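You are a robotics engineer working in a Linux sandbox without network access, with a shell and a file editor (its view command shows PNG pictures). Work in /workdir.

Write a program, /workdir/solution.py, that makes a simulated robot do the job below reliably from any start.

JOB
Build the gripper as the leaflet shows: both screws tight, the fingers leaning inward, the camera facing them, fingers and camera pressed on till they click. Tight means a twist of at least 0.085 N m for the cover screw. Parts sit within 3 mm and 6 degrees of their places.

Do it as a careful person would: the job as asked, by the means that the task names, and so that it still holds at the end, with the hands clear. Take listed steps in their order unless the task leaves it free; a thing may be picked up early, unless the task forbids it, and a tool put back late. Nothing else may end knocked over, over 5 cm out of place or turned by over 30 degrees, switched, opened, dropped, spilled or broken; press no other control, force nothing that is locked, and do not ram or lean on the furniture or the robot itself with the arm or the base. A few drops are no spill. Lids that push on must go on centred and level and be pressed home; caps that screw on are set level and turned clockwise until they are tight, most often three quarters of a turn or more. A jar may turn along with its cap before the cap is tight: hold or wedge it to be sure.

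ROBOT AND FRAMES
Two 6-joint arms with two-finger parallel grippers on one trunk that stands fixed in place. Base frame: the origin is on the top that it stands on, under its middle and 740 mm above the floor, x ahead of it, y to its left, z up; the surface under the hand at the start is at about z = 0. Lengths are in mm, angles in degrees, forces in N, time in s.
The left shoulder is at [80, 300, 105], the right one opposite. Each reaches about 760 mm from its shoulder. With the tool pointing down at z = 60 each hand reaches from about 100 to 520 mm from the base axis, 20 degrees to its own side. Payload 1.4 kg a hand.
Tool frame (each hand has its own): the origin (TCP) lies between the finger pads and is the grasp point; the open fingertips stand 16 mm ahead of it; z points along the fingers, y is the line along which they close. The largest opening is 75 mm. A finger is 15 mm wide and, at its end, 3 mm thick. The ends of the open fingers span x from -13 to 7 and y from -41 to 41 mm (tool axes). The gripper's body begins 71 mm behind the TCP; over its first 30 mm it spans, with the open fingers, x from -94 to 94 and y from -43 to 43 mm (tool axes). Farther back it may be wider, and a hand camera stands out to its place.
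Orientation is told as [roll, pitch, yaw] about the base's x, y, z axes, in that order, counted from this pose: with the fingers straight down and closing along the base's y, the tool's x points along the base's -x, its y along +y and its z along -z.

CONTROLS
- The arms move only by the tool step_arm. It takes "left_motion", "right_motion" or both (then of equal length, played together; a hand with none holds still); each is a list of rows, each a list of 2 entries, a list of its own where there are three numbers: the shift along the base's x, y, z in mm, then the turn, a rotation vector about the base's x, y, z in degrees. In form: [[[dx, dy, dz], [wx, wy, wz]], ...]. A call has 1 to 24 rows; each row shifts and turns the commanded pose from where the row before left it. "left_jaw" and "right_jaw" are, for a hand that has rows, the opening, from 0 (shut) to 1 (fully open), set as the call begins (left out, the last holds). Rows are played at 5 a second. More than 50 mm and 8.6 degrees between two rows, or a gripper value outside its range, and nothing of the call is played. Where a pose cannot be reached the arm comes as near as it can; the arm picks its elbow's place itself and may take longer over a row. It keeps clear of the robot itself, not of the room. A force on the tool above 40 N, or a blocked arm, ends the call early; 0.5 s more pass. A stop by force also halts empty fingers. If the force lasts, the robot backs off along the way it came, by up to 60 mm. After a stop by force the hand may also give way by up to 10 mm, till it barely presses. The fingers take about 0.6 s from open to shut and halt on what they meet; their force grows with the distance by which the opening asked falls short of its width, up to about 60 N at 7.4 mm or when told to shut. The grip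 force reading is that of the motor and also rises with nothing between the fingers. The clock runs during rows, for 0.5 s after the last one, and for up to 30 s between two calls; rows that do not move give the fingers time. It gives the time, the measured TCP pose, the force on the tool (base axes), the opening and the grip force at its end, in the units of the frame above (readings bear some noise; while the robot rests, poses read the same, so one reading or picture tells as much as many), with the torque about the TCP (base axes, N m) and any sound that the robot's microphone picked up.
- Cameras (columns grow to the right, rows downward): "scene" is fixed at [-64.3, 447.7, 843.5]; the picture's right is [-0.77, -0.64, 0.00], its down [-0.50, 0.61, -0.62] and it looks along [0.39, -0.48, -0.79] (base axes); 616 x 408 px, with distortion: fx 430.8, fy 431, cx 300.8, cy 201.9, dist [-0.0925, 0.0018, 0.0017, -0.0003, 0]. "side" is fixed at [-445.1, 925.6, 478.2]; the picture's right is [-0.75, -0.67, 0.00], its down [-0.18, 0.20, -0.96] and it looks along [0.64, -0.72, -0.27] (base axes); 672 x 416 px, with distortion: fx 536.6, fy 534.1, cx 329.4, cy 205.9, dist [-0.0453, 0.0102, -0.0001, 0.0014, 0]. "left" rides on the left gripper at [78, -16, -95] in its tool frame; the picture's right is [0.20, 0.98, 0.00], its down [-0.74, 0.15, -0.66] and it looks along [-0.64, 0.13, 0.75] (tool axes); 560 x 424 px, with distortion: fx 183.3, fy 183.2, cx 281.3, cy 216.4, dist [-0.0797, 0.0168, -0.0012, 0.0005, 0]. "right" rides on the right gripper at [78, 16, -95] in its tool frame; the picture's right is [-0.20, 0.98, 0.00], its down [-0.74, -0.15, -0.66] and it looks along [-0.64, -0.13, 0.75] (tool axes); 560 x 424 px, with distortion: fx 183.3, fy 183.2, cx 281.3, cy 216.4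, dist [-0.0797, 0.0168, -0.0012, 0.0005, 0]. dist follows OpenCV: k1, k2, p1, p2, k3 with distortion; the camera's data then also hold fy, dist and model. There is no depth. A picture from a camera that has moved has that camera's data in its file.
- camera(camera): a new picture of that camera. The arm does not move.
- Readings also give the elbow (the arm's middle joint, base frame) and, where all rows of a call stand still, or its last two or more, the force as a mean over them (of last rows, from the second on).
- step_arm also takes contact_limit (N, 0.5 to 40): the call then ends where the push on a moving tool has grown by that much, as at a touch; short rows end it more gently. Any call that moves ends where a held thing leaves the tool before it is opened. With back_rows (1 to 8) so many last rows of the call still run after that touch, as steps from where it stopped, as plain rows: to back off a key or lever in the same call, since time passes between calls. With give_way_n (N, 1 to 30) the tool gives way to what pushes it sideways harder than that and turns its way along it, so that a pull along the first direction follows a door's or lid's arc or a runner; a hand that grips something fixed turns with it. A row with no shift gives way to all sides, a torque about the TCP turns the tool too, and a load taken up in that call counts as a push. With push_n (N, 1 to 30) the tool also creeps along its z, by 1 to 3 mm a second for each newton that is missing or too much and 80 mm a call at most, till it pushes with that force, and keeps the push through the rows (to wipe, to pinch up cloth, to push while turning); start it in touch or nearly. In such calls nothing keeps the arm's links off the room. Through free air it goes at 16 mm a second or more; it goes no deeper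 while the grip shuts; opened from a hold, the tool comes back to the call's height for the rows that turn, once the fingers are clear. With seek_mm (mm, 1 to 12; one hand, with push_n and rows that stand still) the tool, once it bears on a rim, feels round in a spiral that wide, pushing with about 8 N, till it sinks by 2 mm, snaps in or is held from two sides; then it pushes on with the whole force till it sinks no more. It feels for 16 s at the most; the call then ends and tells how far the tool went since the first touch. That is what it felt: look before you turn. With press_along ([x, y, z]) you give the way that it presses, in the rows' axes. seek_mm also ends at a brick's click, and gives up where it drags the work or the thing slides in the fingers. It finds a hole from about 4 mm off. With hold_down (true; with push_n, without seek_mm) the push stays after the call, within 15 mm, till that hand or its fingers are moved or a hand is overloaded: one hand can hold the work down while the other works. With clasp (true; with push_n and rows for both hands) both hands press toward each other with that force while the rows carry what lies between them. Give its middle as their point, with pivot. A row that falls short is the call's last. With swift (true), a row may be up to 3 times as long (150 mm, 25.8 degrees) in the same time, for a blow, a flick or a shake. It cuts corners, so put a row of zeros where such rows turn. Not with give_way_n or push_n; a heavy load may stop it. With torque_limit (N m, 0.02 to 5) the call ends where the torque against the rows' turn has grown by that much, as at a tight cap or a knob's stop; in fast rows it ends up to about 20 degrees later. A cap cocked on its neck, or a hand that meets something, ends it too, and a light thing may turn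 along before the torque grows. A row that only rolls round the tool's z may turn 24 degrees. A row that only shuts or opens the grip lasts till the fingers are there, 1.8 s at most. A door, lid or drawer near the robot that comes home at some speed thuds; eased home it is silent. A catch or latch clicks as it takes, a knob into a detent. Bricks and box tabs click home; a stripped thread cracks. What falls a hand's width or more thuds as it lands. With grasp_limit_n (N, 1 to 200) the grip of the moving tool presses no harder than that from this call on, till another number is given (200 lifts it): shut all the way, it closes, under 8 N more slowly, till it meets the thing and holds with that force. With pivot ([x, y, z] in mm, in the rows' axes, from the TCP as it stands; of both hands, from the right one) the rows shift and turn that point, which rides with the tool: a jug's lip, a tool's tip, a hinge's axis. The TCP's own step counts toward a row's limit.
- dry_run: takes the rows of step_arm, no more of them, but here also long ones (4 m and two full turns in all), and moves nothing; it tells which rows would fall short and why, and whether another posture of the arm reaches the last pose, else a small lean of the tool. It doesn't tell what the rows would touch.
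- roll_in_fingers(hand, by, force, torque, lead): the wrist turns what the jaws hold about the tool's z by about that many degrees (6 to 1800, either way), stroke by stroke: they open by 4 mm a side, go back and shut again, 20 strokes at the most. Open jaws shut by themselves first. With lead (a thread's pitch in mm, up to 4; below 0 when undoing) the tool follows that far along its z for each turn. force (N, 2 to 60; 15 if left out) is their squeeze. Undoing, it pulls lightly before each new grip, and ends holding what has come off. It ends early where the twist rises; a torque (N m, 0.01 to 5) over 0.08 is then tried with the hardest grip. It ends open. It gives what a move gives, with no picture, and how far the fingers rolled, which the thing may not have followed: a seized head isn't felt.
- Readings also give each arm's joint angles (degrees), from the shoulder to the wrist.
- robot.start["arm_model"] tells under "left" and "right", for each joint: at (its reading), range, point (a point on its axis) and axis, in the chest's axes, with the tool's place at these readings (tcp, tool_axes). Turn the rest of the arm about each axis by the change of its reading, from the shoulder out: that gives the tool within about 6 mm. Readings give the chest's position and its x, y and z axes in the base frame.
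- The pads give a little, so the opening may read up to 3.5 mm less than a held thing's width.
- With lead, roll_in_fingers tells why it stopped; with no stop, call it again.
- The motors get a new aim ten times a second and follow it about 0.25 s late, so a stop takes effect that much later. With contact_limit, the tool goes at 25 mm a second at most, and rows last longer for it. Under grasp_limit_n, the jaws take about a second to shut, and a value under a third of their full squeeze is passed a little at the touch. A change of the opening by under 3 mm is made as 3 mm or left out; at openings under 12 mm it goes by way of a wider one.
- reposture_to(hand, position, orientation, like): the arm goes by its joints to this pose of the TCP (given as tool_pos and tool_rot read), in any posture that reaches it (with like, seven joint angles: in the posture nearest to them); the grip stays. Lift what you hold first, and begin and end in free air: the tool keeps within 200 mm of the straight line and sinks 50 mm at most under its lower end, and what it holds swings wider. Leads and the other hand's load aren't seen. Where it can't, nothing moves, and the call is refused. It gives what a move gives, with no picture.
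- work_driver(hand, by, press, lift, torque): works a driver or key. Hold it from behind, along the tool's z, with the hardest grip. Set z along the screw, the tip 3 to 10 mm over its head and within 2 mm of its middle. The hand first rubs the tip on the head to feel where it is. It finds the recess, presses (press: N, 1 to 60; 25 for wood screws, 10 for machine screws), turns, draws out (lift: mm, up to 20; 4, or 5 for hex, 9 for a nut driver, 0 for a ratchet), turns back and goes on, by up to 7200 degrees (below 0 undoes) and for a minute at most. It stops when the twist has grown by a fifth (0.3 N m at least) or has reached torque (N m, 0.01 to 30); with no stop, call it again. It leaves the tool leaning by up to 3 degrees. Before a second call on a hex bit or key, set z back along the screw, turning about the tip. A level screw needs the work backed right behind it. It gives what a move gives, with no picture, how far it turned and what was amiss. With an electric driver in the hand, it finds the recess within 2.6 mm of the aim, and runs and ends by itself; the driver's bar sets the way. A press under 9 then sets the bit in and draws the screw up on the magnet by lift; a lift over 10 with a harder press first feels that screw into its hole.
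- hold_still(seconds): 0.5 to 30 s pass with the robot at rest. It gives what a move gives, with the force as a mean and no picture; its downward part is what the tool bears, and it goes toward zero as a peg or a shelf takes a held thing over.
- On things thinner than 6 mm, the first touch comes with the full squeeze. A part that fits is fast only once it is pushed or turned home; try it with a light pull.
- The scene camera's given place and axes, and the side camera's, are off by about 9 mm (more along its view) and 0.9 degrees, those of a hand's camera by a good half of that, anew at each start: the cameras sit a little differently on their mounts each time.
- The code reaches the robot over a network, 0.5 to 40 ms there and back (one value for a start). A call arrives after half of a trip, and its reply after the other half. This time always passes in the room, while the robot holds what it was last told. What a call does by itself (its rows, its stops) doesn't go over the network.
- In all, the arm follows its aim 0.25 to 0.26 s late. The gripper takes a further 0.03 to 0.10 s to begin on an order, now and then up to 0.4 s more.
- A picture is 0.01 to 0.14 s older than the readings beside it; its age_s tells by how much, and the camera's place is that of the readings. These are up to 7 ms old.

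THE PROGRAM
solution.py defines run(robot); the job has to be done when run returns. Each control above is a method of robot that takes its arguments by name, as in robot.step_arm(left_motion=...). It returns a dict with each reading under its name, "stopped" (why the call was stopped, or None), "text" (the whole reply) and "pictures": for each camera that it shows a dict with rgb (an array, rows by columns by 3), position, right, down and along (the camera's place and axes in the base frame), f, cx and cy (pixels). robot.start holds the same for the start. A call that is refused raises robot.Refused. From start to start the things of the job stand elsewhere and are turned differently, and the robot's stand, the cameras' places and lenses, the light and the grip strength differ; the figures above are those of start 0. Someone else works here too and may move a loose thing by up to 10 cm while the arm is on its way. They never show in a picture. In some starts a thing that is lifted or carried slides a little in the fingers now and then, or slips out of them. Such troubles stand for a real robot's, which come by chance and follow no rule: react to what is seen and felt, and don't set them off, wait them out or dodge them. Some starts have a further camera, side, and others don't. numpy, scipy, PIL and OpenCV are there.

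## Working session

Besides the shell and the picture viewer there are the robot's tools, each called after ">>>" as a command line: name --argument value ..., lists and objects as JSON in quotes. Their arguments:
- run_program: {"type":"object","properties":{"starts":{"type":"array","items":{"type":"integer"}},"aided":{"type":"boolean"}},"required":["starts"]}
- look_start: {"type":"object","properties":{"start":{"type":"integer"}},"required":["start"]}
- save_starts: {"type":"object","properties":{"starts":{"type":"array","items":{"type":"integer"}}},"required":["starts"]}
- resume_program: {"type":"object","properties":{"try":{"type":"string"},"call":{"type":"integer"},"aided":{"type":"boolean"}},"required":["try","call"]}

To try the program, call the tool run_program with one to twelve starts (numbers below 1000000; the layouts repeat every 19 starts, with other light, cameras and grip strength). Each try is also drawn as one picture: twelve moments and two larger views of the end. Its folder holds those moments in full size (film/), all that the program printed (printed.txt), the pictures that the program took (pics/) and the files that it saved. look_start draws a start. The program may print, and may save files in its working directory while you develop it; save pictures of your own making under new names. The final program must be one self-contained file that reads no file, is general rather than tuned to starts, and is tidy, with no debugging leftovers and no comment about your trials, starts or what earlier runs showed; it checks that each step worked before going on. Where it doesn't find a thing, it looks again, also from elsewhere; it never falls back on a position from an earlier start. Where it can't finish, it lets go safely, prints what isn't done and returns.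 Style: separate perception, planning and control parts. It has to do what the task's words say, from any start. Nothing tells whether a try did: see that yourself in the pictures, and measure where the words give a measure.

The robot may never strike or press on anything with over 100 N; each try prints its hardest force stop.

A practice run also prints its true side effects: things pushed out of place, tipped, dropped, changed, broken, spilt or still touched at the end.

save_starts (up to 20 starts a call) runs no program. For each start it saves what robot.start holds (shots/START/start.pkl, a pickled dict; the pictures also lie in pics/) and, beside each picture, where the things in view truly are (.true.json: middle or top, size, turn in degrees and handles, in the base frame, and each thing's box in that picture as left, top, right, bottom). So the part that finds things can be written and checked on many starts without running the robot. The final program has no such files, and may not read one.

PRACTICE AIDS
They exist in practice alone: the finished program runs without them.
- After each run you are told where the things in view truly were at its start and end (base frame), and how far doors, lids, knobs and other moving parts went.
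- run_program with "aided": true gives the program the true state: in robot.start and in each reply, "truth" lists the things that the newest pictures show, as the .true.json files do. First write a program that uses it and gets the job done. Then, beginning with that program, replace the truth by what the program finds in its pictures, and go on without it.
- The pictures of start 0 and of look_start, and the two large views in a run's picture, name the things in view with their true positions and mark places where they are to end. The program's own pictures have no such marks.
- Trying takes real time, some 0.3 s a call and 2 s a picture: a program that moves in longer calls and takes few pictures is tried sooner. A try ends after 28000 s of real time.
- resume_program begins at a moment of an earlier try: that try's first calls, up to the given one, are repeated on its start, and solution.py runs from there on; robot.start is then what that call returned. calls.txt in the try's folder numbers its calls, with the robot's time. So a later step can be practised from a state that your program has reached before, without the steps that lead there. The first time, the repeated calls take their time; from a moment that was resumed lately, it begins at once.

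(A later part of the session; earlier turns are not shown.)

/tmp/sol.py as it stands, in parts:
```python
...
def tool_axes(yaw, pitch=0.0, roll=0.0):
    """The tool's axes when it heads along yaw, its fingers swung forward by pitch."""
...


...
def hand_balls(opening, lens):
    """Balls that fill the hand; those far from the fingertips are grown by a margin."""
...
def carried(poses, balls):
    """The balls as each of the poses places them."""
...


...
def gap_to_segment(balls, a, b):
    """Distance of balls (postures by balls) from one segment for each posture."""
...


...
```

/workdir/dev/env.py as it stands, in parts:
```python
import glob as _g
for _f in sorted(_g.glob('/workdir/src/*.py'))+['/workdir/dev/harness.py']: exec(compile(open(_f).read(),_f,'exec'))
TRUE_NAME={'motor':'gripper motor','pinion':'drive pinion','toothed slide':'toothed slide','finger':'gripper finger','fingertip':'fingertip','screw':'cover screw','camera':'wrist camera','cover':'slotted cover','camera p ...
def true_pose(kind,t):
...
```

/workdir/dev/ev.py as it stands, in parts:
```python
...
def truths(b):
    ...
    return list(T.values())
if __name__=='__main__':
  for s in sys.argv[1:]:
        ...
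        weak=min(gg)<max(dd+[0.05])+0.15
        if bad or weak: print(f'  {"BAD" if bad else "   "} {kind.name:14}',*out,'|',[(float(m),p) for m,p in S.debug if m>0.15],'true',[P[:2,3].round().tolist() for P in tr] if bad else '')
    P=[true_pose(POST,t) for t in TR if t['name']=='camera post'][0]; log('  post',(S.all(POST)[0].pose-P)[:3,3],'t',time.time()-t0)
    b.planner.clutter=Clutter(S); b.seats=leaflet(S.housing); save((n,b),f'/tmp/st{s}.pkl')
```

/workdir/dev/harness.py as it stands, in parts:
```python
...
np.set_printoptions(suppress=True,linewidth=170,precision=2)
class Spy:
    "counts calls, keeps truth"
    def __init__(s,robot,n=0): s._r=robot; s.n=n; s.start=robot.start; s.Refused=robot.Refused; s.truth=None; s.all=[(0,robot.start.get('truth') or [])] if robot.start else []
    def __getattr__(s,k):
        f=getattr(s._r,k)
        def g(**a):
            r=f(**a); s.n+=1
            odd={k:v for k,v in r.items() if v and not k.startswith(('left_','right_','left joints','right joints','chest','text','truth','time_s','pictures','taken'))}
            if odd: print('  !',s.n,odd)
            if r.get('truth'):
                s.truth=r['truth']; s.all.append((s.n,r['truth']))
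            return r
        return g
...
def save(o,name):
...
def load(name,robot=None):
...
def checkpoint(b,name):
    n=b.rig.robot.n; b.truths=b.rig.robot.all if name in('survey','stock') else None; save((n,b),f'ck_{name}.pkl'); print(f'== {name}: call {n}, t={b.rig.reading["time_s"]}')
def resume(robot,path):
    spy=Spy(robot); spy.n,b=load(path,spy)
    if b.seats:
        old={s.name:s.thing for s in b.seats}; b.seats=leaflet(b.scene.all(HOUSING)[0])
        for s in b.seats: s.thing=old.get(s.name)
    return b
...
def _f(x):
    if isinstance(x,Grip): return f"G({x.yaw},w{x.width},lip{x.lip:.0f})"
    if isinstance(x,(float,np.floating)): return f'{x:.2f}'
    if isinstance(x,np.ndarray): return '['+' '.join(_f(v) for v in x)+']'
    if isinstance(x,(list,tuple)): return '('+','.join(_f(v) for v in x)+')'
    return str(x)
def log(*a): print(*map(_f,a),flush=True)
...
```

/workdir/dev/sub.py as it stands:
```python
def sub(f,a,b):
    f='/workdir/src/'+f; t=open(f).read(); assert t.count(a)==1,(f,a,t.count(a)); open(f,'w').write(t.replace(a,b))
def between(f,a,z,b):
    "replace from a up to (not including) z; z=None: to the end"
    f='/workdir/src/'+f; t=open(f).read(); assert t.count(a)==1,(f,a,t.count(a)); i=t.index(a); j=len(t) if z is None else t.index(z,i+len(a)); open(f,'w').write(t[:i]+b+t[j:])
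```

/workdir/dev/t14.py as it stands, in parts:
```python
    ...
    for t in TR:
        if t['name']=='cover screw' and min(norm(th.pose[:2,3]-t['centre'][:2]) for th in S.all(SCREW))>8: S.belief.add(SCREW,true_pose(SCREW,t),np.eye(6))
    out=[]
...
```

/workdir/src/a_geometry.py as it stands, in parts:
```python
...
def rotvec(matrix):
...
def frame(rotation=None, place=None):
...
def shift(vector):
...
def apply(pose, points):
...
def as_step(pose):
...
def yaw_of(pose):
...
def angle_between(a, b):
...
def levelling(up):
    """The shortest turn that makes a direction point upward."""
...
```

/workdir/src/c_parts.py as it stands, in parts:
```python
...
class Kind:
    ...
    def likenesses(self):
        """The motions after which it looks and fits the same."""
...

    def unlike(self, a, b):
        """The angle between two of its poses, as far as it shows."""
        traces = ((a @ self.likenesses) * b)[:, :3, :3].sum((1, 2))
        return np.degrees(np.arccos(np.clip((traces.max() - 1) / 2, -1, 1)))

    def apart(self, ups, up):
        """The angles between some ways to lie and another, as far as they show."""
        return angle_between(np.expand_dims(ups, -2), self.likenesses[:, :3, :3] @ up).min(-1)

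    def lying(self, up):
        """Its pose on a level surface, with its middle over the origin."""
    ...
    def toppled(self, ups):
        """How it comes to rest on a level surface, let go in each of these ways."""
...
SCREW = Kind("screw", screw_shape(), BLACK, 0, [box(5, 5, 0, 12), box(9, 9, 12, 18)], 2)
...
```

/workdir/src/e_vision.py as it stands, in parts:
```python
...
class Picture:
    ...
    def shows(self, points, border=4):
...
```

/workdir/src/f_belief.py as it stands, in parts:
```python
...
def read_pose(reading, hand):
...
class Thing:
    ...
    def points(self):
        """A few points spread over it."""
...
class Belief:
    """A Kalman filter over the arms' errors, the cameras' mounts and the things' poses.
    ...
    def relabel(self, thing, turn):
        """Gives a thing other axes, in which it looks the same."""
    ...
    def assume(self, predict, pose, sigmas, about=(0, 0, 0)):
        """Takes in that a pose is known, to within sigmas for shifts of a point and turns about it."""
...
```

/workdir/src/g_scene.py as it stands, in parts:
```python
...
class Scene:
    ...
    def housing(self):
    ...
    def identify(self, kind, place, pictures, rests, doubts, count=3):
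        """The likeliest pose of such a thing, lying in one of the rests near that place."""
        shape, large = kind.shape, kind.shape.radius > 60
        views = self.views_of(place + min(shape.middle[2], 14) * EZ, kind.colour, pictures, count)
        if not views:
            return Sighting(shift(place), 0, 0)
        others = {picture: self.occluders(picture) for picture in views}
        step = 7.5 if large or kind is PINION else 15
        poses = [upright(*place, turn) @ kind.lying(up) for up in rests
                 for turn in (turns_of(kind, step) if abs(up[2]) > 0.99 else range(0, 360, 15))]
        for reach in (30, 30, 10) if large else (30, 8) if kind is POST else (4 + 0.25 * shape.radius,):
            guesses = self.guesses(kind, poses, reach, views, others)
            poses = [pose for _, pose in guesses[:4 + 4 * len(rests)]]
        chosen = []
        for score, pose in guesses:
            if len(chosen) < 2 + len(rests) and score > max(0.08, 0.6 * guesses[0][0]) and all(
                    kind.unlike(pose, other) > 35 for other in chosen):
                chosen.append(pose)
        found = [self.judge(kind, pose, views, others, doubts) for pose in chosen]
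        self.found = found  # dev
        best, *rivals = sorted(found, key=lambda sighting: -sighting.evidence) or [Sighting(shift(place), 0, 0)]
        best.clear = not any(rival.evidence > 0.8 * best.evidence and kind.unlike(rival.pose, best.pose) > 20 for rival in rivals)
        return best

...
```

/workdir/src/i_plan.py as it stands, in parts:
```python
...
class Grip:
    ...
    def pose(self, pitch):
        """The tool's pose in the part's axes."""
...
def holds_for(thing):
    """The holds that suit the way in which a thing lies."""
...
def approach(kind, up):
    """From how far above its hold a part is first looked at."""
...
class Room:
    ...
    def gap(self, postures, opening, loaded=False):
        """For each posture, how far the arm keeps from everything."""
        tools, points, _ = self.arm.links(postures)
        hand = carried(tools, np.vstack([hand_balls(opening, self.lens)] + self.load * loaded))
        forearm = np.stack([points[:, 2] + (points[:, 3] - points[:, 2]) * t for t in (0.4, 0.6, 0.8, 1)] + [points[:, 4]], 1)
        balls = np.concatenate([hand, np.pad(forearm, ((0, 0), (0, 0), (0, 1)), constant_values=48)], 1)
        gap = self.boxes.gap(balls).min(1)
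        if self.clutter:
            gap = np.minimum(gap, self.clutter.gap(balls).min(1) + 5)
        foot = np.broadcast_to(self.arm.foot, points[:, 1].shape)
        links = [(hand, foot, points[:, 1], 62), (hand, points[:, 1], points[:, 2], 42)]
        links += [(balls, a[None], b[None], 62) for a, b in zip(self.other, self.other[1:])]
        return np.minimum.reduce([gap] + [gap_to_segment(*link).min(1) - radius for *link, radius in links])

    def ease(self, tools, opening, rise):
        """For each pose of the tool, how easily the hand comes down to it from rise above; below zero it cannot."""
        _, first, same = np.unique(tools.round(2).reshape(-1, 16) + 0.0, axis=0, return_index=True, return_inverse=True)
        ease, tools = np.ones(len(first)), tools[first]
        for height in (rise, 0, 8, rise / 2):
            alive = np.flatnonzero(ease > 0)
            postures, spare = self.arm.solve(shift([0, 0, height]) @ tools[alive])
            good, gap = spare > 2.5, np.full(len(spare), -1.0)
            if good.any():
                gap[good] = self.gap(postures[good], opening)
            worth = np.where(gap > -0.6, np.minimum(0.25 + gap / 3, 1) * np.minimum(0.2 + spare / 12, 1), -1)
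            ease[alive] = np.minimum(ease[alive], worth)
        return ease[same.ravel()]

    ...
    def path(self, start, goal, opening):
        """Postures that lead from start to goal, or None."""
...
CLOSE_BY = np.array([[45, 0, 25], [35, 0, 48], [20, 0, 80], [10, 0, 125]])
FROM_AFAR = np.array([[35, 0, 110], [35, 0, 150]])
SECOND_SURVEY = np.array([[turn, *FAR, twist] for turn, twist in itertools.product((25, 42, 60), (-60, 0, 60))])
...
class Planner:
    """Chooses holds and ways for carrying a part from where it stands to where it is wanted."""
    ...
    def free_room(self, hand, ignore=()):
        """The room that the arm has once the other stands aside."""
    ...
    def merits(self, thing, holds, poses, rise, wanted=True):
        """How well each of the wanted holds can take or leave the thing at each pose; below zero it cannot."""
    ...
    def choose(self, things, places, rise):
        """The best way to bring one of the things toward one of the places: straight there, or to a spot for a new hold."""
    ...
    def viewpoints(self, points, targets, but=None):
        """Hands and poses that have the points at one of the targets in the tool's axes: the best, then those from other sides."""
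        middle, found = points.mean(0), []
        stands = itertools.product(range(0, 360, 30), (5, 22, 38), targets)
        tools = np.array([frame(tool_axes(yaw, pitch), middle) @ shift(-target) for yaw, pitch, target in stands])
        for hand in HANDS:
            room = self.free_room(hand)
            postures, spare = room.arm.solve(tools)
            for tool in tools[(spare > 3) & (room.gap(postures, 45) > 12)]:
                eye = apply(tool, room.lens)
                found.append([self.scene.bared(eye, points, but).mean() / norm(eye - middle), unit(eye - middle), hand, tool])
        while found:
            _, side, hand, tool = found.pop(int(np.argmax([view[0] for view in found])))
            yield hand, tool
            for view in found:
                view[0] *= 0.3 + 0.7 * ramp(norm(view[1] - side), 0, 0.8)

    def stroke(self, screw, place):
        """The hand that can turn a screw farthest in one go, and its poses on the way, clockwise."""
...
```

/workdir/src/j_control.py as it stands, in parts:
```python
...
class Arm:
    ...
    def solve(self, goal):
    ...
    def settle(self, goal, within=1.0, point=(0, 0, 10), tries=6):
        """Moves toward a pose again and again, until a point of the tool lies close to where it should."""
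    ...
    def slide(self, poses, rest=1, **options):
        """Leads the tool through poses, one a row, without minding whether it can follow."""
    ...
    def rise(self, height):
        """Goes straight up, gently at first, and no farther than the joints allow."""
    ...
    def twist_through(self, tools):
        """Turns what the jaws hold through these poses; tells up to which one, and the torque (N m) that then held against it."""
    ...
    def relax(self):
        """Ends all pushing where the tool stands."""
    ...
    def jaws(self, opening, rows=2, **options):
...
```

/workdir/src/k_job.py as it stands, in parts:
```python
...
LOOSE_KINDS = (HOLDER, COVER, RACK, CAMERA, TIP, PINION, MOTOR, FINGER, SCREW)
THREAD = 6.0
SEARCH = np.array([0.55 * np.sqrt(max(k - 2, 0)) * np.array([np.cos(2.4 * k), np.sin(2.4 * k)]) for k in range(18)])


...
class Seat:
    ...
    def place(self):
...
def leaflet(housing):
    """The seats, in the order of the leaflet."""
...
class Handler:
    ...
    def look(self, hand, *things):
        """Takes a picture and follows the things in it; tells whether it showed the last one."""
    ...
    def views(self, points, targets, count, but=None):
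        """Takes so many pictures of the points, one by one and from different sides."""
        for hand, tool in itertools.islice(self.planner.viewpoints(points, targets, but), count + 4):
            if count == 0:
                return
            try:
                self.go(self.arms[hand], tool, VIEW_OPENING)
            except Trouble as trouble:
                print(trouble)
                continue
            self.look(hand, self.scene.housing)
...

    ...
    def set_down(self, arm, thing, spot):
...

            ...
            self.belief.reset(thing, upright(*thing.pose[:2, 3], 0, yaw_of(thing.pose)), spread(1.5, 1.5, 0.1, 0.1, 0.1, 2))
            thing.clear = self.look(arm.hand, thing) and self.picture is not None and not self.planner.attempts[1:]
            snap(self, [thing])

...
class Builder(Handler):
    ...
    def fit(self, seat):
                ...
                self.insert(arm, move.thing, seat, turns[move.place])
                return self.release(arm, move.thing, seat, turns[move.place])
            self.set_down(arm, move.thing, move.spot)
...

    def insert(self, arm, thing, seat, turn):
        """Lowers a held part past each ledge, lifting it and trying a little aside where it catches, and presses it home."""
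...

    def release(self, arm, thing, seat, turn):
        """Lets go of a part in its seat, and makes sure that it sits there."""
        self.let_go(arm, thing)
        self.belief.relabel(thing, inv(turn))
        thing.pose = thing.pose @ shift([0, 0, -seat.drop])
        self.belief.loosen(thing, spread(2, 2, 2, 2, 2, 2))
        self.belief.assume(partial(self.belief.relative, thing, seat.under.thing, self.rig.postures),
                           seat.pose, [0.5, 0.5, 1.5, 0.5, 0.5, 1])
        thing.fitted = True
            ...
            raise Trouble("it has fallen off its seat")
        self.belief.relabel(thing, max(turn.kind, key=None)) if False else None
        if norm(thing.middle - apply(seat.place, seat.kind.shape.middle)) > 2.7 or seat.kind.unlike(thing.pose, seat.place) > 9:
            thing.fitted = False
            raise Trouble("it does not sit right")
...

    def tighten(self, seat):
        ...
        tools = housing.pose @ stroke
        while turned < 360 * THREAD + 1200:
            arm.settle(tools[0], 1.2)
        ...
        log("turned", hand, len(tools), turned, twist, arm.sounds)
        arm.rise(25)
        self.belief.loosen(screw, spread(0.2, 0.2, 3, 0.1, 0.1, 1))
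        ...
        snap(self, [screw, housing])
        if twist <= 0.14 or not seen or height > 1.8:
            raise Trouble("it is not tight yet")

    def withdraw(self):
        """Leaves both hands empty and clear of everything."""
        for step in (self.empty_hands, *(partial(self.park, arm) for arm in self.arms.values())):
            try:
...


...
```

```bash
cd /workdir/dev; python - <<'E'
from sub import *
between('c_parts.py','    def unlike(self','    def apart','''    def alignment(self, pose, other):
        """The likeness that turns a pose most nearly as the other is turned."""
        return self.likenesses[((pose @ self.likenesses) * other)[:, :3, :3].sum((1, 2)).argmax()]

    def unlike(self, pose, other):
        """The angle between two of its poses, as far as it shows."""
        return norm(rotvec((inv(other) @ pose @ self.alignment(pose, other))[:3, :3]))

''')
sub('k_job.py','''self.look(arm.hand, thing) and self.picture is not None and not self.planner.attempts[1:]''','''self.look(arm.hand, thing)''')
sub('k_job.py','''        self.belief.relabel(thing, max(turn.kind, key=None)) if False else None
        if norm(thing.middle - apply(seat.place, seat.kind.shape.middle)) > 2.7 or seat.kind.unlike(thing.pose, seat.place) > 9:
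''','''        self.belief.relabel(thing, seat.kind.alignment(thing.pose, seat.place))
        off = as_step(inv(seat.place) @ thing.pose)
        if norm(off[:3]) > 2.7 or norm(off[3:]) > 15:
''')
sub('k_job.py','''        self.belief.relabel(thing, inv(turn))
''','''        self.belief.relabel(thing, seat.kind.alignment(thing.pose, seat.place))
''')
sub('k_job.py','''        self.belief.assume(partial(self.belief.relative, thing, seat.under.thing, self.rig.postures),
                           seat.pose, [0.5, 0.5, 1.5, 0.5, 0.5, 1])''','''        self.belief.assume(partial(self.belief.relative, thing, seat.under.thing, self.rig.postures),
                           seat.pose, [0.5, 0.5, 1.5, 0.5, 0.5, 1 if seat.kind.period else 30])''')
sub('k_job.py','def release(self, arm, thing, seat, turn):','def release(self, arm, thing, seat):')
sub('k_job.py','self.release(arm, move.thing, seat, turns[move.place])','self.release(arm, move.thing, seat)')
sub('i_plan.py','room.gap(postures, 45) > 12','room.gap(postures, VIEW_OPENING) > 12')
sub('i_plan.py','FROM_AFAR = ','VIEW_OPENING = 20\nFROM_AFAR = ')
between('k_job.py','        while turned < 360','        arm.rise(25)','''        twists = [0.0, 0.0]
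        while turned < 360 * THREAD + 1200:
            arm.settle(tools[0], 1.2)
            arm.jaws(0, 4)
            reached, twist = arm.twist_through(shift([0, 0, -3 * (turned < 300)]) @ tools)
            turned, twists = turned + max(reached, 3) * Planner.STROKE_STEP, [twists[1], twist]
            arm.relax()
            arm.jaws(20)
            if min(twists) > TIGHT:
                break
            arm.slide(tools[reached::-1], 0)
        log("turned", hand, len(tools), turned, twists, arm.sounds)
''')
sub('k_job.py','if twist <= 0.14 or not seen','if min(twists) <= TIGHT or not seen')
sub('k_job.py','THREAD = 6.0\n','THREAD = 6.0\nTIGHT = 0.14\n')
sub('k_job.py','''    except Trouble as trouble:
        left = ''','''    except (Trouble, Hopeless) as trouble:
        left = ''')
sub('k_job.py','''        for step in (self.empty_hands, *''','''        for step in (self.empty_hands, self.empty_hands, *''')
E
python - <<'E'
import re
t=open('/workdir/dev/harness.py').read()
t=t.replace('''f"G({x.yaw},w{x.width},lip{x.lip:.0f})"''','''f"G({yaw_of(x.base):.0f},w{x.width},lip{x.lip:.0f})"''')
t=t.replace('''    if b.seats:
        old=''','''    b.__dict__.setdefault('lost',[]); b.planner.__dict__.setdefault('attempts',[])
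    if not isinstance(b.lost,list): b.lost=[b.lost]
    if b.seats:
        old=''')
t=t.replace("print(f'== {name}: call {n}, t={b.rig.reading[\"time_s\"]}')","print(f'== {name}: call {n}, t={b.rig.reading[\"time_s\"]} real {time.time()-T0:.0f} cpu {time.process_time():.0f} wait {b.rig.robot.wait}')")
t=t.replace("class Spy:","T0=time.time()\nclass Spy:").replace("s._r=robot; s.n=n;","s._r=robot; s.wait={}; s.n=n;").replace("r=f(**a); s.n+=1","t0=time.time(); r=f(**a); s.n+=1; s.wait[k]=round(s.wait.get(k,0)+time.time()-t0,1)")
open('/workdir/dev/harness.py','w').write(t)
t=open('/workdir/dev/ev.py').read()
t=t.replace("        if bad or weak:","        weak|=not all(t.clear for t in S.all(kind)); out+=['UNCLEAR' for t in S.all(kind) if not t.clear]\n        if bad or weak:")
open('/workdir/dev/ev.py','w').write(t)
E
cat > pl.py <<'E'
from ev import *
def plan(b,seat,limit=5):
    S=b.scene; P=b.planner; turns=seat.kind.likenesses; txt=seat.name.replace('first ','1').replace('second ','2')[:7]+':'; P.attempts=[]
    for k in range(limit):
        things=[t for t in S.all(seat.kind) if not t.fitted]
        places=seat.place@shift([0,0,seat.drop])@turns
        m=P.choose(things,places,seat.ledges[0]-seat.drop+12)
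        if not m.thing: txt+='!!!'; m.thing=things[0]; break
        txt+=f'{m.hold.hand[0]}{m.merit:.2f}'+('>' if m.spot is not None else ''); P.attempts.append(m.hold)
        if m.spot is None: break
        end=seat.kind.toppled(m.spot[2:3,:3])[0]; a=angle_between(end,m.spot[2,:3])
        if a>2: txt+=f'({a:.0f}:{angle_between(end,EZ):.0f})'
        R=levelling(m.spot[:3,:3]@end)@m.spot[:3,:3]; L=seat.kind.lying(end); c=apply(m.spot,seat.kind.shape.middle)
        m.thing.pose=frame(R@L[:3,:3].T,[*c[:2],0])@L
    else: txt+='???'
    return m.thing,txt
if __name__=='__main__':
  for s in sys.argv[1:]:
    t0=time.time(); n,b=load(f'/tmp/st{s}.pkl'); S=b.scene; TR=truths(b); P=b.planner; b.seats=leaflet(S.housing)
    for t in TR:
        if t['name']=='cover screw' and min(norm(th.pose[:2,3]-t['centre'][:2]) for th in S.all(SCREW))>8: S.belief.add(SCREW,true_pose(SCREW,t),np.eye(6))
    out=[]
    for seat in b.seats:
        thing,txt=plan(b,seat)
        thing.pose=seat.place; thing.fitted=True; seat.thing=thing
        if seat.kind is SCREW:
            thing.pose=thing.pose@shift([0,0,-THREAD]); h,tools=P.stroke(thing,thing.pose); txt+=f'[{h and h[0]}{len(tools)}]'
        out.append(txt)
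    print(s,S.housing.pose[:2,3].round(),*out,round(time.time()-t0),flush=True)
E
export OMP_NUM_THREADS=1 OPENBLAS_NUM_THREADS=1; time (python ev.py 0 1 2 3 4 5 6 7 8 9 > /tmp/e1.txt 2>&1 & python ev.py 10 11 12 13 14 15 16 17 18 > /tmp/e2.txt 2>&1; wait); cat /tmp/e1.txt /tmp/e2.txt | cut -c1-260
```

```text
start 0
      pinion         [0.4 0.2 0. ] -0.6 UNCLEAR | [(0.29, [141.0, 89.0])] true 
  post [0.12 -0.67 0.20] t 24.77
start 1
  BAD pinion         [0.  0.8 0. ] -29.9 UNCLEAR | [(0.2, [474.0, -41.0])] true [[474.0, -42.0]]
  post [0.33 -0.04 0.30] t 23.98
start 2
      camera         [ 1.6 -0.2  0. ] -0.2 UNCLEAR | [(0.63, [489.0, -79.0]), (0.24, [223.0, 38.0])] true 
  BAD pinion         [0.  0.2 0. ] 29.6 UNCLEAR | [(0.3, [168.0, 183.0])] true [[168.0, 183.0]]
  post [1.38 -0.79 0.24] t 23.71
start 3
      pinion         [-0.8  0.3 -0. ] 0.4 UNCLEAR | [(0.29, [289.0, 217.0])] true 
  post [0.73 -0.43 0.19] t 24.05
start 4
      pinion         [ 0.   0.2 -0. ] -0.4 UNCLEAR | [(0.22, [265.0, 85.0])] true 
  post [-0.86 0.52 0.20] t 24.35
start 5
  BAD pinion         [-0.8  1.3  0. ] -29.4 UNCLEAR | [(0.25, [515.0, 226.0])] true [[516.0, 225.0]]
  post [0.46 0.31 0.41] t 25.70
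start 6
      pinion         [0.2 1.7 0. ] 0.5 UNCLEAR | [(0.28, [323.0, 361.0])] true 
  post [1.13 0.52 0.40] t 24.27
start 7
  BAD pinion         [-0.6  1.4 -0. ] -28.9 UNCLEAR | [(0.2, [452.0, 332.0])] true [[452.0, 331.0]]
      screw          [ 0.5 -0.1 -0. ] 0.0 [-0.2  0.3  0. ] 0.0 | [(0.43, [472.0, -18.0]), (0.24, [444.0, -74.0])] true 
  post [0.95 0.24 0.25] t 23.67
start 8
      pinion         [-1.2  3.4  0. ] 0.5 UNCLEAR | [(0.25, [431.0, 461.0])] true 
      screw          [-0.8  2.2 -0. ] 0.0 [ 0.5  1.5 -0. ] -0.0 | [(0.49, [464.0, 128.0]), (0.24, [429.0, -13.0]), (0.2, [-49.0, 328.0])] true 
  post [-1.30 0.22 0.19] t 24.63
start 9
  BAD pinion         [-0.7 -0.4 -0. ] -30.3 UNCLEAR | [(0.24, [417.0, 155.0])] true [[418.0, 155.0]]
  post [0.59 -0.71 0.30] t 22.40
start 10
  post [1.04 -0.49 0.31] t 23.22
start 11
      pinion         [ 0.9  0.1 -0. ] -0.2 UNCLEAR | [(0.16, [473.0, 85.0])] true 
  post [0.82 0.67 0.32] t 24.46
start 12
  post [-0.52 0.65 0.30] t 24.14
start 13
  BAD pinion         [-1.4 -0.4  0. ] -30.0 | [(0.34, [146.0, 214.0])] true [[147.0, 215.0]]
  post [-0.12 0.19 0.32] t 23.56
start 14
      pinion         [ 0.9  0.  -0. ] 0.1 UNCLEAR | [(0.18, [287.0, 100.0])] true 
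  post [0.08 0.83 0.32] t 23.73
start 15
  BAD pinion         [ 0.3 -0.1  0. ] -29.9 | [(0.2, [274.0, -34.0])] true [[274.0, -34.0]]
  BAD screw          [-0.3  0.5 -0. ] -0.0 | [(0.42, [550.0, -197.0])] true [[447.0, 148.0], [551.0, -198.0]]
  post [0.46 0.31 0.25] t 23.87
start 16
      pinion         [-0.1 -0.7 -0. ] -0.4 UNCLEAR | [(0.36, [168.0, 126.0])] true 
  post [0.75 0.37 0.27] t 24.35
start 17
      pinion         [-0.6  2.3 -0. ] 0.4 UNCLEAR | [(0.16, [510.0, 214.0])] true 
  post [0.34 1.40 0.31] t 24.69
start 18
  BAD screw          [0.1 0.  0. ] -0.0 | [(0.47, [453.0, -195.0]), (0.17, [388.0, -477.0])] true [[453.0, -195.0], [388.0, -476.0]]
  post [0.75 -2.05 0.56] t 24.48
real	4m20.745s
user	8m6.491s
sys	0m2.508s
```

```bash
cd /workdir/dev; python - <<'E'
from sub import *
sub('g_scene.py','kind.unlike(pose, other) > 35 for other in chosen','kind.unlike(pose, other) > 20 for other in chosen')
E
export OMP_NUM_THREADS=1 OPENBLAS_NUM_THREADS=1; (python t22.py ../runs/035_start0/drops.pkl > /tmp/e1.txt 2>&1; python pl.py 0 1 2 3 4 5 6 >> /tmp/e1.txt 2>&1) & python pl.py 7 8 9 10 11 12 13 14 15 16 17 18 > /tmp/e2.txt 2>&1; wait; cat /tmp/e1.txt /tmp/e2.txt | cut -c1-300
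```

```text
0 screw far ((0.55,2),(0.32,267),(0.30,181),(0.27,223)) 5.37
Traceback (most recent call last):
  File "/workdir/dev/t22.py", line 11, in <module>
    t0=time.time(); r=S.recognise(kind,apply(good[0].pose,kind.shape.middle) if good else c+[3,-3,0],close)
                      ~~~~~~~~~~~^^^^^^^^^^^^^^^^^^^^^^^^^^^^^^^^^^^^^^^^^^^^^^^^^^^^^^^^^^^^^^^^^^^^^^^^^^
  File "/workdir/src/g_scene.py", line 290, in recognise
    place = apply(pose, kind.shape.middle)[:2]
            ~~~~~^^^^^^^^^^^^^^^^^^^^^^^^^
  File "/workdir/src/a_geometry.py", line 57, in apply
    return np.asarray(points, float) @ pose[:3, :3].T + pose[:3, 3]
                                       ~~~~^^^^^^^^
IndexError: too many indices for array: array is 1-dimensional, but 2 were indexed
0 [330.  20.] motor:l0.71 pinion:r0.83 1slide:l0.97 2slide:l0.97 cover:l0.97 1screw:r0.97[l24] 2screw:r0.31[l24] 1finger:r0.97 2finger:l0.97 1finger:r0.90 2finger:r0.90 camera :r0.90 camera:l0.31>r0.78 15
1 [380.  21.] motor:l0.71 pinion:r0.83 1slide:l0.90 2slide:l0.97 cover:l0.90 1screw:l0.90[l15] 2screw:r0.97[l24] 1finger:r0.97 2finger:r0.90 1finger:r0.88 2finger:r0.78 camera :r0.60 camera:r0.78 13
2 [330. -80.] motor:r0.71 pinion:l0.82 1slide:r0.97 2slide:l0.97 cover:l0.90 1screw:r0.97[r24] 2screw:r0.97[r24] 1finger:r0.72 2finger:r0.97 1finger:r0.90 2finger:r0.90 camera :r0.90 camera:l0.68 16
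3 [380.  70.] motor:l0.71 pinion:l0.82 1slide:l0.97 2slide:l0.97 cover:l0.97 1screw:l0.97[l24] 2screw:r0.90[l24] 1finger:r0.90 2finger:r0.78 1finger:r0.78 2finger:l0.78 camera :r0.30>l0.90 camera:r0.31>l0.78 16
4 [380.  21.] motor:r0.70 pinion:r0.83 1slide:l0.90 2slide:l0.39>l0.97 cover:l0.97 1screw:l0.90[l19] 2screw:r0.97[l24] 1finger:l0.79 2finger:r0.28>l0.54 1finger:r0.90 2finger:l0.79 camera :r0.65 camera:r0.01>l0.78 14
5 [380. 121.] motor:l0.70 pinion:l0.83 1slide:l0.97 2slide:l0.97 cover:l0.90 1screw:l0.97[l24] 2screw:l0.97[l24] 1finger:l0.97 2finger:l0.78 1finger:l0.97 2finger:r0.35>l0.97 camera :l0.68 camera:r0.59 12
6 [231.  70.] motor:l0.71 pinion:l0.82 1slide:l0.97 2slide:l0.97 cover:l0.97 1screw:r0.97[l24] 2screw:l0.88[l24] 1finger:r0.97 2finger:r0.90 1finger:r0.90 2finger:r0.50 camera :r0.90 camera:l0.90 16
7 [380.  20.] motor:l0.71 pinion:l0.81 1slide:l0.97 2slide:l0.97 cover:l0.97 1screw:l0.90[l22] 2screw:l0.90[l24] 1finger:l0.36>l0.90 2finger:l0.90 1finger:r0.78 2finger:r0.78 camera :l0.50 camera:r0.31>r0.78 15
8 [379. 122.] motor:l0.71 pinion:l0.83 1slide:l0.97 2slide:l0.72 cover:l0.97 1screw:l0.97[l24] 2screw:r0.13[l24] 1finger:r0.35 2finger:r0.12>l0.97 1finger:l0.97 2finger:l0.31>l0.97 camera :l0.68 camera:l0.33 15
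9 [379.  20.] motor:l0.71 pinion:l0.83 1slide:l0.90 2slide:l0.22 cover:l0.90 1screw:r0.90[l21] 2screw:l0.90[l24] 1finger:r0.90 2finger:r0.35>r0.66 1finger:r0.90 2finger:r0.68 camera :r0.90 camera:r0.78 13
10 [330. -30.] motor:r0.70 pinion:l0.83 1slide:l0.90 2slide:r0.78 cover:l0.97 1screw:r0.97[r24] 2screw:l0.97[l24] 1finger:r0.97 2finger:l0.90 1finger:l0.90 2finger:r0.90 camera :r0.90 camera:r0.36>r0.90 18
11 [381. 120.] motor:l0.71 pinion:l0.83 1slide:l0.97 2slide:l0.80 cover:l0.97 1screw:l0.97[l24] 2screw:r0.90[l24] 1finger:l0.97 2finger:l0.97 1finger:l0.90 2finger:l0.90 camera :l0.59 camera:l0.90 13
12 [379. 121.] motor:l0.71 pinion:l0.83 1slide:l0.97 2slide:l0.97 cover:l0.97 1screw:l0.97[l24] 2screw:l0.97[l24] 1finger:l0.97 2finger:r0.39>l0.97 1finger:l0.90 2finger:r0.68 camera :l0.68 camera:l0.90 15
13 [379.  70.] motor:l0.55 pinion:r0.59 1slide:l0.97 2slide:l0.97 cover:l0.97 1screw:l0.97[l24] 2screw:r0.78[l24] 1finger:l0.97 2finger:r0.78 1finger:l0.90 2finger:r0.78 camera :l0.78 camera:l0.90 12
14 [381.  20.] motor:l0.71 pinion:r0.83 1slide:r0.97 2slide:l0.97 cover:l0.97 1screw:l0.97[l21] 2screw:r0.97[l24] 1finger:r0.97 2finger:r0.90 1finger:r0.90 2finger:l0.90 camera :r0.76 camera:r0.78 15
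15 [380.  70.] motor:r0.70 pinion:l0.83 1slide:l0.97 2slide:l0.97 cover:l0.97 1screw:l0.97[l24] 2screw:r0.90[l24] 1finger:r0.39>l0.97 2finger:r0.78 1finger:l0.90 2finger:l0.78 camera :r0.36>l0.90 camera:l0.78 13
16 [380. -30.] motor:l0.71 pinion:l0.83 1slide:l0.90 2slide:r0.97 cover:l0.90 1screw:r0.97[r24] 2screw:r0.97[r24] 1finger:r0.97 2finger:l0.97 1finger:r0.90 2finger:l0.78 camera :r0.75 camera:r0.33>r0.82 17
17 [379. 121.] motor:l0.71 pinion:l0.83 1slide:l0.97 2slide:l0.97 cover:l0.97 1screw:l0.97[l24] 2screw:l0.97[l24] 1finger:l0.97 2finger:r0.59 1finger:l0.90 2finger:r0.68 camera :l0.42 camera:l0.34 16
18 [330. -80.] motor:r0.71 pinion:r0.83 1slide:l0.50 2slide:r0.97 cover:l0.90 1screw:r0.97[r24] 2screw:r0.50[r24] 1finger:r0.97 2finger:l0.97 1finger:r0.97 2finger:!!! camera :r0.83 camera:r0.90 13
```

```bash
cd /workdir/dev; sed -i 's/r=S.recognise(kind,apply(good\[0\].pose,kind.shape.middle) if good else c+\[3,-3,0\],close)/r=S.recognise(kind,good[0].pose if good else shift([*c[:2]+3,0])@kind.lying(EZ),close)/' t22.py
cat > t25.py <<'E'
from pl import *
s,name=sys.argv[1:3]
n,b=load(f'/tmp/st{s}.pkl'); S=b.scene; P=b.planner; b.seats=leaflet(S.housing)
for seat in b.seats:
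    if seat.name==name: break
    thing,txt=plan(b,seat); thing.pose=seat.place; thing.fitted=True; seat.thing=thing
log([(t.kind.name,t.pose[:2,3],yaw_of(t.pose)) for t in S.belief.things if not t.fitted])
for t in S.all(seat.kind):
    if t.fitted: continue
    H=holds_for(t); take=P.merits(t,H,[t.pose],approach(t.kind,t.up))[0]
    leave=P.merits(t,H,seat.place@seat.kind.likenesses,seat.ledges[0]+12,[h.grip.firm for h in H]).max(0)
    log(t.pose[:2,3],take.max(),leave.max(),(take>0).sum(),(leave>0).sum())
    rows=[]
    for h in H:
        R=P.free_room(h.hand,[t]); T=np.array([shift([0,0,z])@t.pose@h.pose for z in (0,approach(t.kind,t.up))]); q,sp=R.arm.solve(T)
        if sp.min()>-5:
            g=R.gap(q,h.grip.width+SPARE).min(); c=R.clutter; R.clutter=None; g2=R.gap(q,h.grip.width+SPARE).min()
            rows.append((min(g,sp.min()-2.5),h.hand,h.grip,int(90-angle_between(h.pose[:3,2],h.grip.base[:3,0])),sp.min(),g,g2))
    for r in sorted(rows,key=lambda r:-r[0])[:8]: log(*r)
E
export OMP_NUM_THREADS=1 OPENBLAS_NUM_THREADS=1; python t22.py ../runs/035_start0/drops.pkl > /tmp/e1.txt 2>&1 & python t25.py 18 "second fingertip"; python t25.py 4 camera; wait; cat /tmp/e1.txt
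```

```text
((housing,[380.22 20.54],-90.19),(tool holder,[399.71 -190.90],79.21),(key,[388.09 -251.56],-100.81),(camera,[183.85 -259.97],32.24))
[183.85 -259.97] 0.07 1.00 1 16
-0.49 right G(0,w32,lip0) -41 7.72 -0.49 -0.49
-0.63 right G(-90,w42,lip0) -34 16.84 -0.63 -0.63
-0.67 right G(-90,w42,lip0) -41 15.61 -0.67 -0.67
-2.89 right G(-90,w42,lip0) -27 17.94 -2.89 -2.89
-3.16 right G(0,w32,lip0) -34 10.42 -3.16 -3.16
-6.58 right G(-90,w42,lip0) -19 19.04 -6.58 -6.58
-8.68 right G(0,w32,lip0) -27 13.12 -8.68 -8.68
-11.17 right G(-90,w42,lip0) -9 20.18 -11.17 -11.17
0 screw far ((0.55,2),(0.32,267),(0.30,181),(0.27,223)) 6.29
   close 0.55 [2.01 0.41 1.14] tilt 78 78.67 | ((0.55,5.80,0)) 0.90
1 screw far ((0.54,1)) 4.45
   close 0.51 [1.23 0.08 0.42] tilt 78 76.63 | ((0.51,5.36,0)) 0.98
2 fingertip far ((0.72,1),(0.16,288)) 1.38
   close 0.68 [0.19 -0.72 0.68] tilt 90 89.56 | ((0.68,8.77,0),(0.55,6.35,179),(0.43,4.90,79),(0.32,3.39,179)) 2.32
3 fingertip far ((0.68,2),(0.12,132)) 1.90
   close 0.79 [1.73 0.15 0.47] tilt 0 0.41 | ((0.79,8.01,0),(0.79,8.00,0),(0.61,6.92,179),(0.29,2.88,178),(0.34,2.80,55)) 2.67
4 finger far ((0.64,0)) 6.66
   close 0.67 [0.28 -0.56 0.53] tilt 73 73.11 | ((0.67,13.08,0),(0.12,1.58,176),(0.07,0.79,88),(0.07,0.78,105)) 3.18
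5 finger far ((0.47,1)) 6.34
   close 0.51 [0.79 0.12 0.81] tilt 86 86.14 | ((0.51,9.55,0),(0.10,1.22,64),(0.07,0.80,110),(0.04,0.51,75),(0.04,0.49,156)) 4.68
6 camera far ((0.67,0)) 3.25
   close 0.72 [0.03 0.97 0.17] tilt 90 89.89 | ((0.72,12.58,0),(0.51,8.63,179),(0.50,7.83,179),(0.42,6.53,179)) 4.71
7 camera post far ((0.65,3),(0.63,3),(0.27,369),(0.26,370)) 3.97
   close 0.77 [1.19 -0.82 1.85] tilt 90 90.08 | ((0.77,13.81,0),(0.31,5.11,75)) 2.06
8 motor far ((0.56,2)) 3.44
   close 0.48 [0.77 1.25 1.18] tilt 90 90.94 | ((0.48,7.02,0),(0.38,5.23,179),(0.20,2.64,91)) 2.20
9 pinion far ((0.10,4)) 1.69
   close 0.36 [1.03 0.49 0.48] tilt 154 25.60 | ((0.36,6.62,0),(0.36,6.58,0),(0.32,5.70,29),(0.32,5.64,29),(0.31,5.62,30)) 13.56
10 toothed slide far ((0.43,0),(0.12,496),(0.09,274)) 4.02
   close 0.60 [0.09 0.37 0.57] tilt 0 0.20 | ((0.47,8.35,0),(0.08,0.77,99)) 1.66
11 toothed slide far ((0.50,2)) 2.05
   close 0.55 [1.23 0.37 0.58] tilt 0 0.14 | ((0.49,10.26,0)) 2.35
12 cover far ((0.71,1)) 3.53
   close 0.56 [0.19 1.51 0.73] tilt 0 0.57 | ((0.56,16.09,0)) 2.06Traceback (most recent call last):
  File "/workdir/dev/t25.py", line 6, in <module>
    thing,txt=plan(b,seat); thing.pose=seat.place; thing.fitted=True; seat.thing=thing
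              ~~~~^^^^^^^^
  File "/workdir/dev/pl.py", line 8, in plan
    if not m.thing: txt+='!!!'; m.thing=things[0]; break
                                        ~~~~~~^^^
IndexError: list index out of range
```

```bash
cd /workdir/dev; python - <<'E'
from sub import *
between('i_plan.py','        foot = np.broadcast_to(self.arm.foot','    def ease','''        base = gap_to_segment(hand, np.broadcast_to(self.arm.foot, points[:, 1].shape), points[:, 1]).min(1)
        links = [(hand, points[:, 1], points[:, 2], 42)] + [(balls, a[None], b[None], 62) for a, b in zip(self.other, self.other[1:])]
        gaps = [gap_to_segment(*link).min(1) - radius for *link, radius in links]
        return np.minimum.reduce([gap, np.maximum(base - 62, 0.25 * (base - 57)), *gaps])

''')
t=open('t25.py').read().replace("for seat in b.seats:","""for t in truths(b):
    if t['name']=='cover screw' and min(norm(th.pose[:2,3]-t['centre'][:2]) for th in S.all(SCREW))>8: S.belief.add(SCREW,true_pose(SCREW,t),np.eye(6))
for seat in b.seats:""",1); open('t25.py','w').write(t)
E
python t25.py 18 "second fingertip"; python t25.py 4 camera
```

```text
((housing,[329.51 -79.88],-89.90),(tool holder,[370.09 -385.88],94.34),(key,[374.93 -447.98],-85.63),(camera post,[371.75 -402.05],-84.69),(camera,[288.93 -212.58],0.49),(fingertip,[141.62 -231.19],47.55))
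[141.62 -231.19] 0.51 1.00 3 42
1.10 right G(-90,w14,lip0) -41 13.84 1.10 1.10
0.24 right G(-90,w14,lip0) -34 14.48 0.24 0.24
-0.11 right G(-90,w14,lip0) -34 16.54 -0.11 -0.11
-0.78 right G(-90,w14,lip0) -27 15.22 -0.78 -0.78
-0.94 left G(180,w18,lip0) 51 44.13 -0.94 -0.94
-1.36 left G(180,w18,lip0) 44 47.89 -1.36 -1.36
-1.65 right G(-90,w14,lip0) -27 17.18 -1.65 -1.65
-1.75 left G(180,w18,lip0) 44 48.95 -1.75 -1.75
((housing,[380.22 20.54],-90.19),(tool holder,[399.71 -190.90],79.21),(key,[388.09 -251.56],-100.81),(camera,[183.85 -259.97],32.24))
[183.85 -259.97] 0.61 1.00 3 16
1.09 right G(-90,w42,lip0) -34 16.84 1.09 1.09
0.53 right G(-90,w42,lip0) -27 17.94 0.53 0.53
-0.40 right G(-90,w42,lip0) -19 19.04 -0.40 -0.40
-0.49 right G(0,w32,lip0) -41 7.72 -0.49 -0.49
-0.67 right G(-90,w42,lip0) -41 15.61 -0.67 -0.67
-1.54 right G(-90,w42,lip0) -9 20.18 -1.54 -1.54
-1.85 right G(90,w42,lip0) -41 18.74 -1.85 -1.85
-2.13 right G(-90,w42,lip0) -3 20.64 -2.13 -2.13
```

```bash
cd /workdir; cat > solution.py <<'E'
import sys; sys.path.insert(0,'/workdir/dev')
from env import *
def run(robot):
    B=Belief(robot.start); ch=B.chains['right']; arm=B.arm('right'); lens=B.mounts['right'][:3,3]; rng=np.random.default_rng(0)
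    P0=read_pose(robot.start,'right'); out=[]; t0=time.time()
    while len(out)<120 and time.time()-t0<150:
        a=rng.uniform(-40,100); R=tool_axes(a+rng.uniform(-120,120),rng.choice([-42,-35,-28,-20,-10,2,20,38]))
        d=np.array([np.cos(np.radians(a)),np.sin(np.radians(a)),0]); z=rng.uniform(10,40)
        T=np.array([frame(R,ch.foot+d*r+z*EZ) for r in np.arange(260,60,-5)])
        q,room=ch.solve(T); tools,pts,_=arm.links(q); hb=hand_balls(75,lens)
        G=gap_to_segment(carried(tools,hb),np.broadcast_to(arm.foot,pts[:,1].shape),pts[:,1]); g=G.min(1)
        U=gap_to_segment(carried(tools,hb),pts[:,1],pts[:,2]).min(1)
        k=np.flatnonzero((g<95)&(g>15)&(room>1))
        if len(k)<8 or g[k[0]]<80 or g[k[-1]]>48: continue
        k=k[:20]; way=[P0,shift([0,0,60])@T[k[0]],*T[k]]
        rows=[[(b[:3,3]-a[:3,3]).tolist(),rotvec(b[:3,:3]@a[:3,:3].T).tolist()] for a,b in zip(way,way[1:])]
        r=robot.dry_run(right_motion=rows)
        if len(out)<4: print(r['text'])
        out.append((r['text'],q[k],g[k],U[k],G[k].argmin(1),T[k]))
    save(out,'dry.pkl'); save(B,'B.pkl'); print(len(out),time.time()-t0)
E
```

```text
(no output)
```

>>> run_program --starts '[4]' --aided true

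```text
start 4: the program ran to its end; ended at 1 s after 120 calls; force stops 0; side effects: none; picture: runs/036_start4/film.png
truly, at the start (base frame, mm): gripper motor middle [497.0, -56.0, 19.0], turned 82.0 degrees; drive pinion middle [265.0, 85.0, 5.0], turned 139.0 degrees; toothed slide middle [426.0, 137.0, 14.0], turned -96.0 degrees; toothed slide middle [147.0, 226.0, 14.0], turned -68.0 degrees; slotted cover middle [405.0, 260.0, 8.0], turned -21.0 degrees; fingertip middle [240.0, 218.0, 12.0], turned -121.0 degrees; fingertip middle [243.0, -221.0, 12.0], turned 67.0 degrees; camera post middle [398.0, -206.0, 47.0], turned -101.0 degrees; cover screw middle [292.0, -38.0, 9.0], turned 134.0 degrees; cover screw middle [375.0, -74.0, 9.0], turned 177.0 degrees; gripper finger middle [298.0, 155.0, 30.0], turned 72.0 degrees; gripper finger middle [505.0, -119.0, 30.0], turned 49.0 degrees; wrist camera middle [187.0, -264.0, 17.0], turned 33.0 degrees; t-handle hex key middle [388.0, -251.0, 57.0], turned -101.0 degrees; tool holder middle [400.0, -191.0, 13.0], turned -101.0 degrees; parts bin middle [655.0, 370.0, 63.0], turned -90.0 degrees
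truly, at the end (base frame, mm): gripper motor middle [497.0, -56.0, 19.0], turned 82.0 degrees; drive pinion middle [265.0, 85.0, 5.0], turned 139.0 degrees; toothed slide middle [426.0, 137.0, 14.0], turned -96.0 degrees; toothed slide middle [147.0, 226.0, 14.0], turned -68.0 degrees; slotted cover middle [405.0, 260.0, 8.0], turned -21.0 degrees; fingertip middle [240.0, 218.0, 12.0], turned -121.0 degrees; fingertip middle [243.0, -221.0, 12.0], turned 67.0 degrees; camera post middle [398.0, -206.0, 47.0], turned -101.0 degrees; cover screw middle [292.0, -38.0, 9.0], turned 134.0 degrees; cover screw middle [375.0, -74.0, 9.0], turned 177.0 degrees; gripper finger middle [298.0, 155.0, 30.0], turned 72.0 degrees; gripper finger middle [505.0, -119.0, 30.0], turned 49.0 degrees; wrist camera middle [187.0, -264.0, 17.0], turned 33.0 degrees; t-handle hex key middle [388.0, -251.0, 57.0], turned -101.0 degrees; tool holder middle [400.0, -191.0, 13.0], turned -101.0 degrees; parts bin middle [655.0, 370.0, 63.0], turned -90.0 degrees
every row is in reach
right hand would fall short: row 1, 2, 3, 4, 5, 6, 7, 8, 9, 10, 11, 12, 13, 14, 15, 16, 17, 18, 19, 20 (row 1: the arm would meet the robot's body; short by 51.0 mm and 27.0 degrees; no clear posture reaches the last pose from here)
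right hand would fall short: row 13, 14, 15, 16, 17, 18, 19, 20, 21 (row 13: the arm would meet the robot's body; short by 4.0 mm and 0.0 degrees; no clear posture reaches the last pose from here)
right hand would fall short: row 7, 8, 9, 10, 11, 12, 13, 14, 15, 16, 17, 18 (row 7: the arm would meet the robot's body; short by 6.0 mm and 0.0 degrees; no clear posture reaches the last pose from here)
120 43.67590689659119
```

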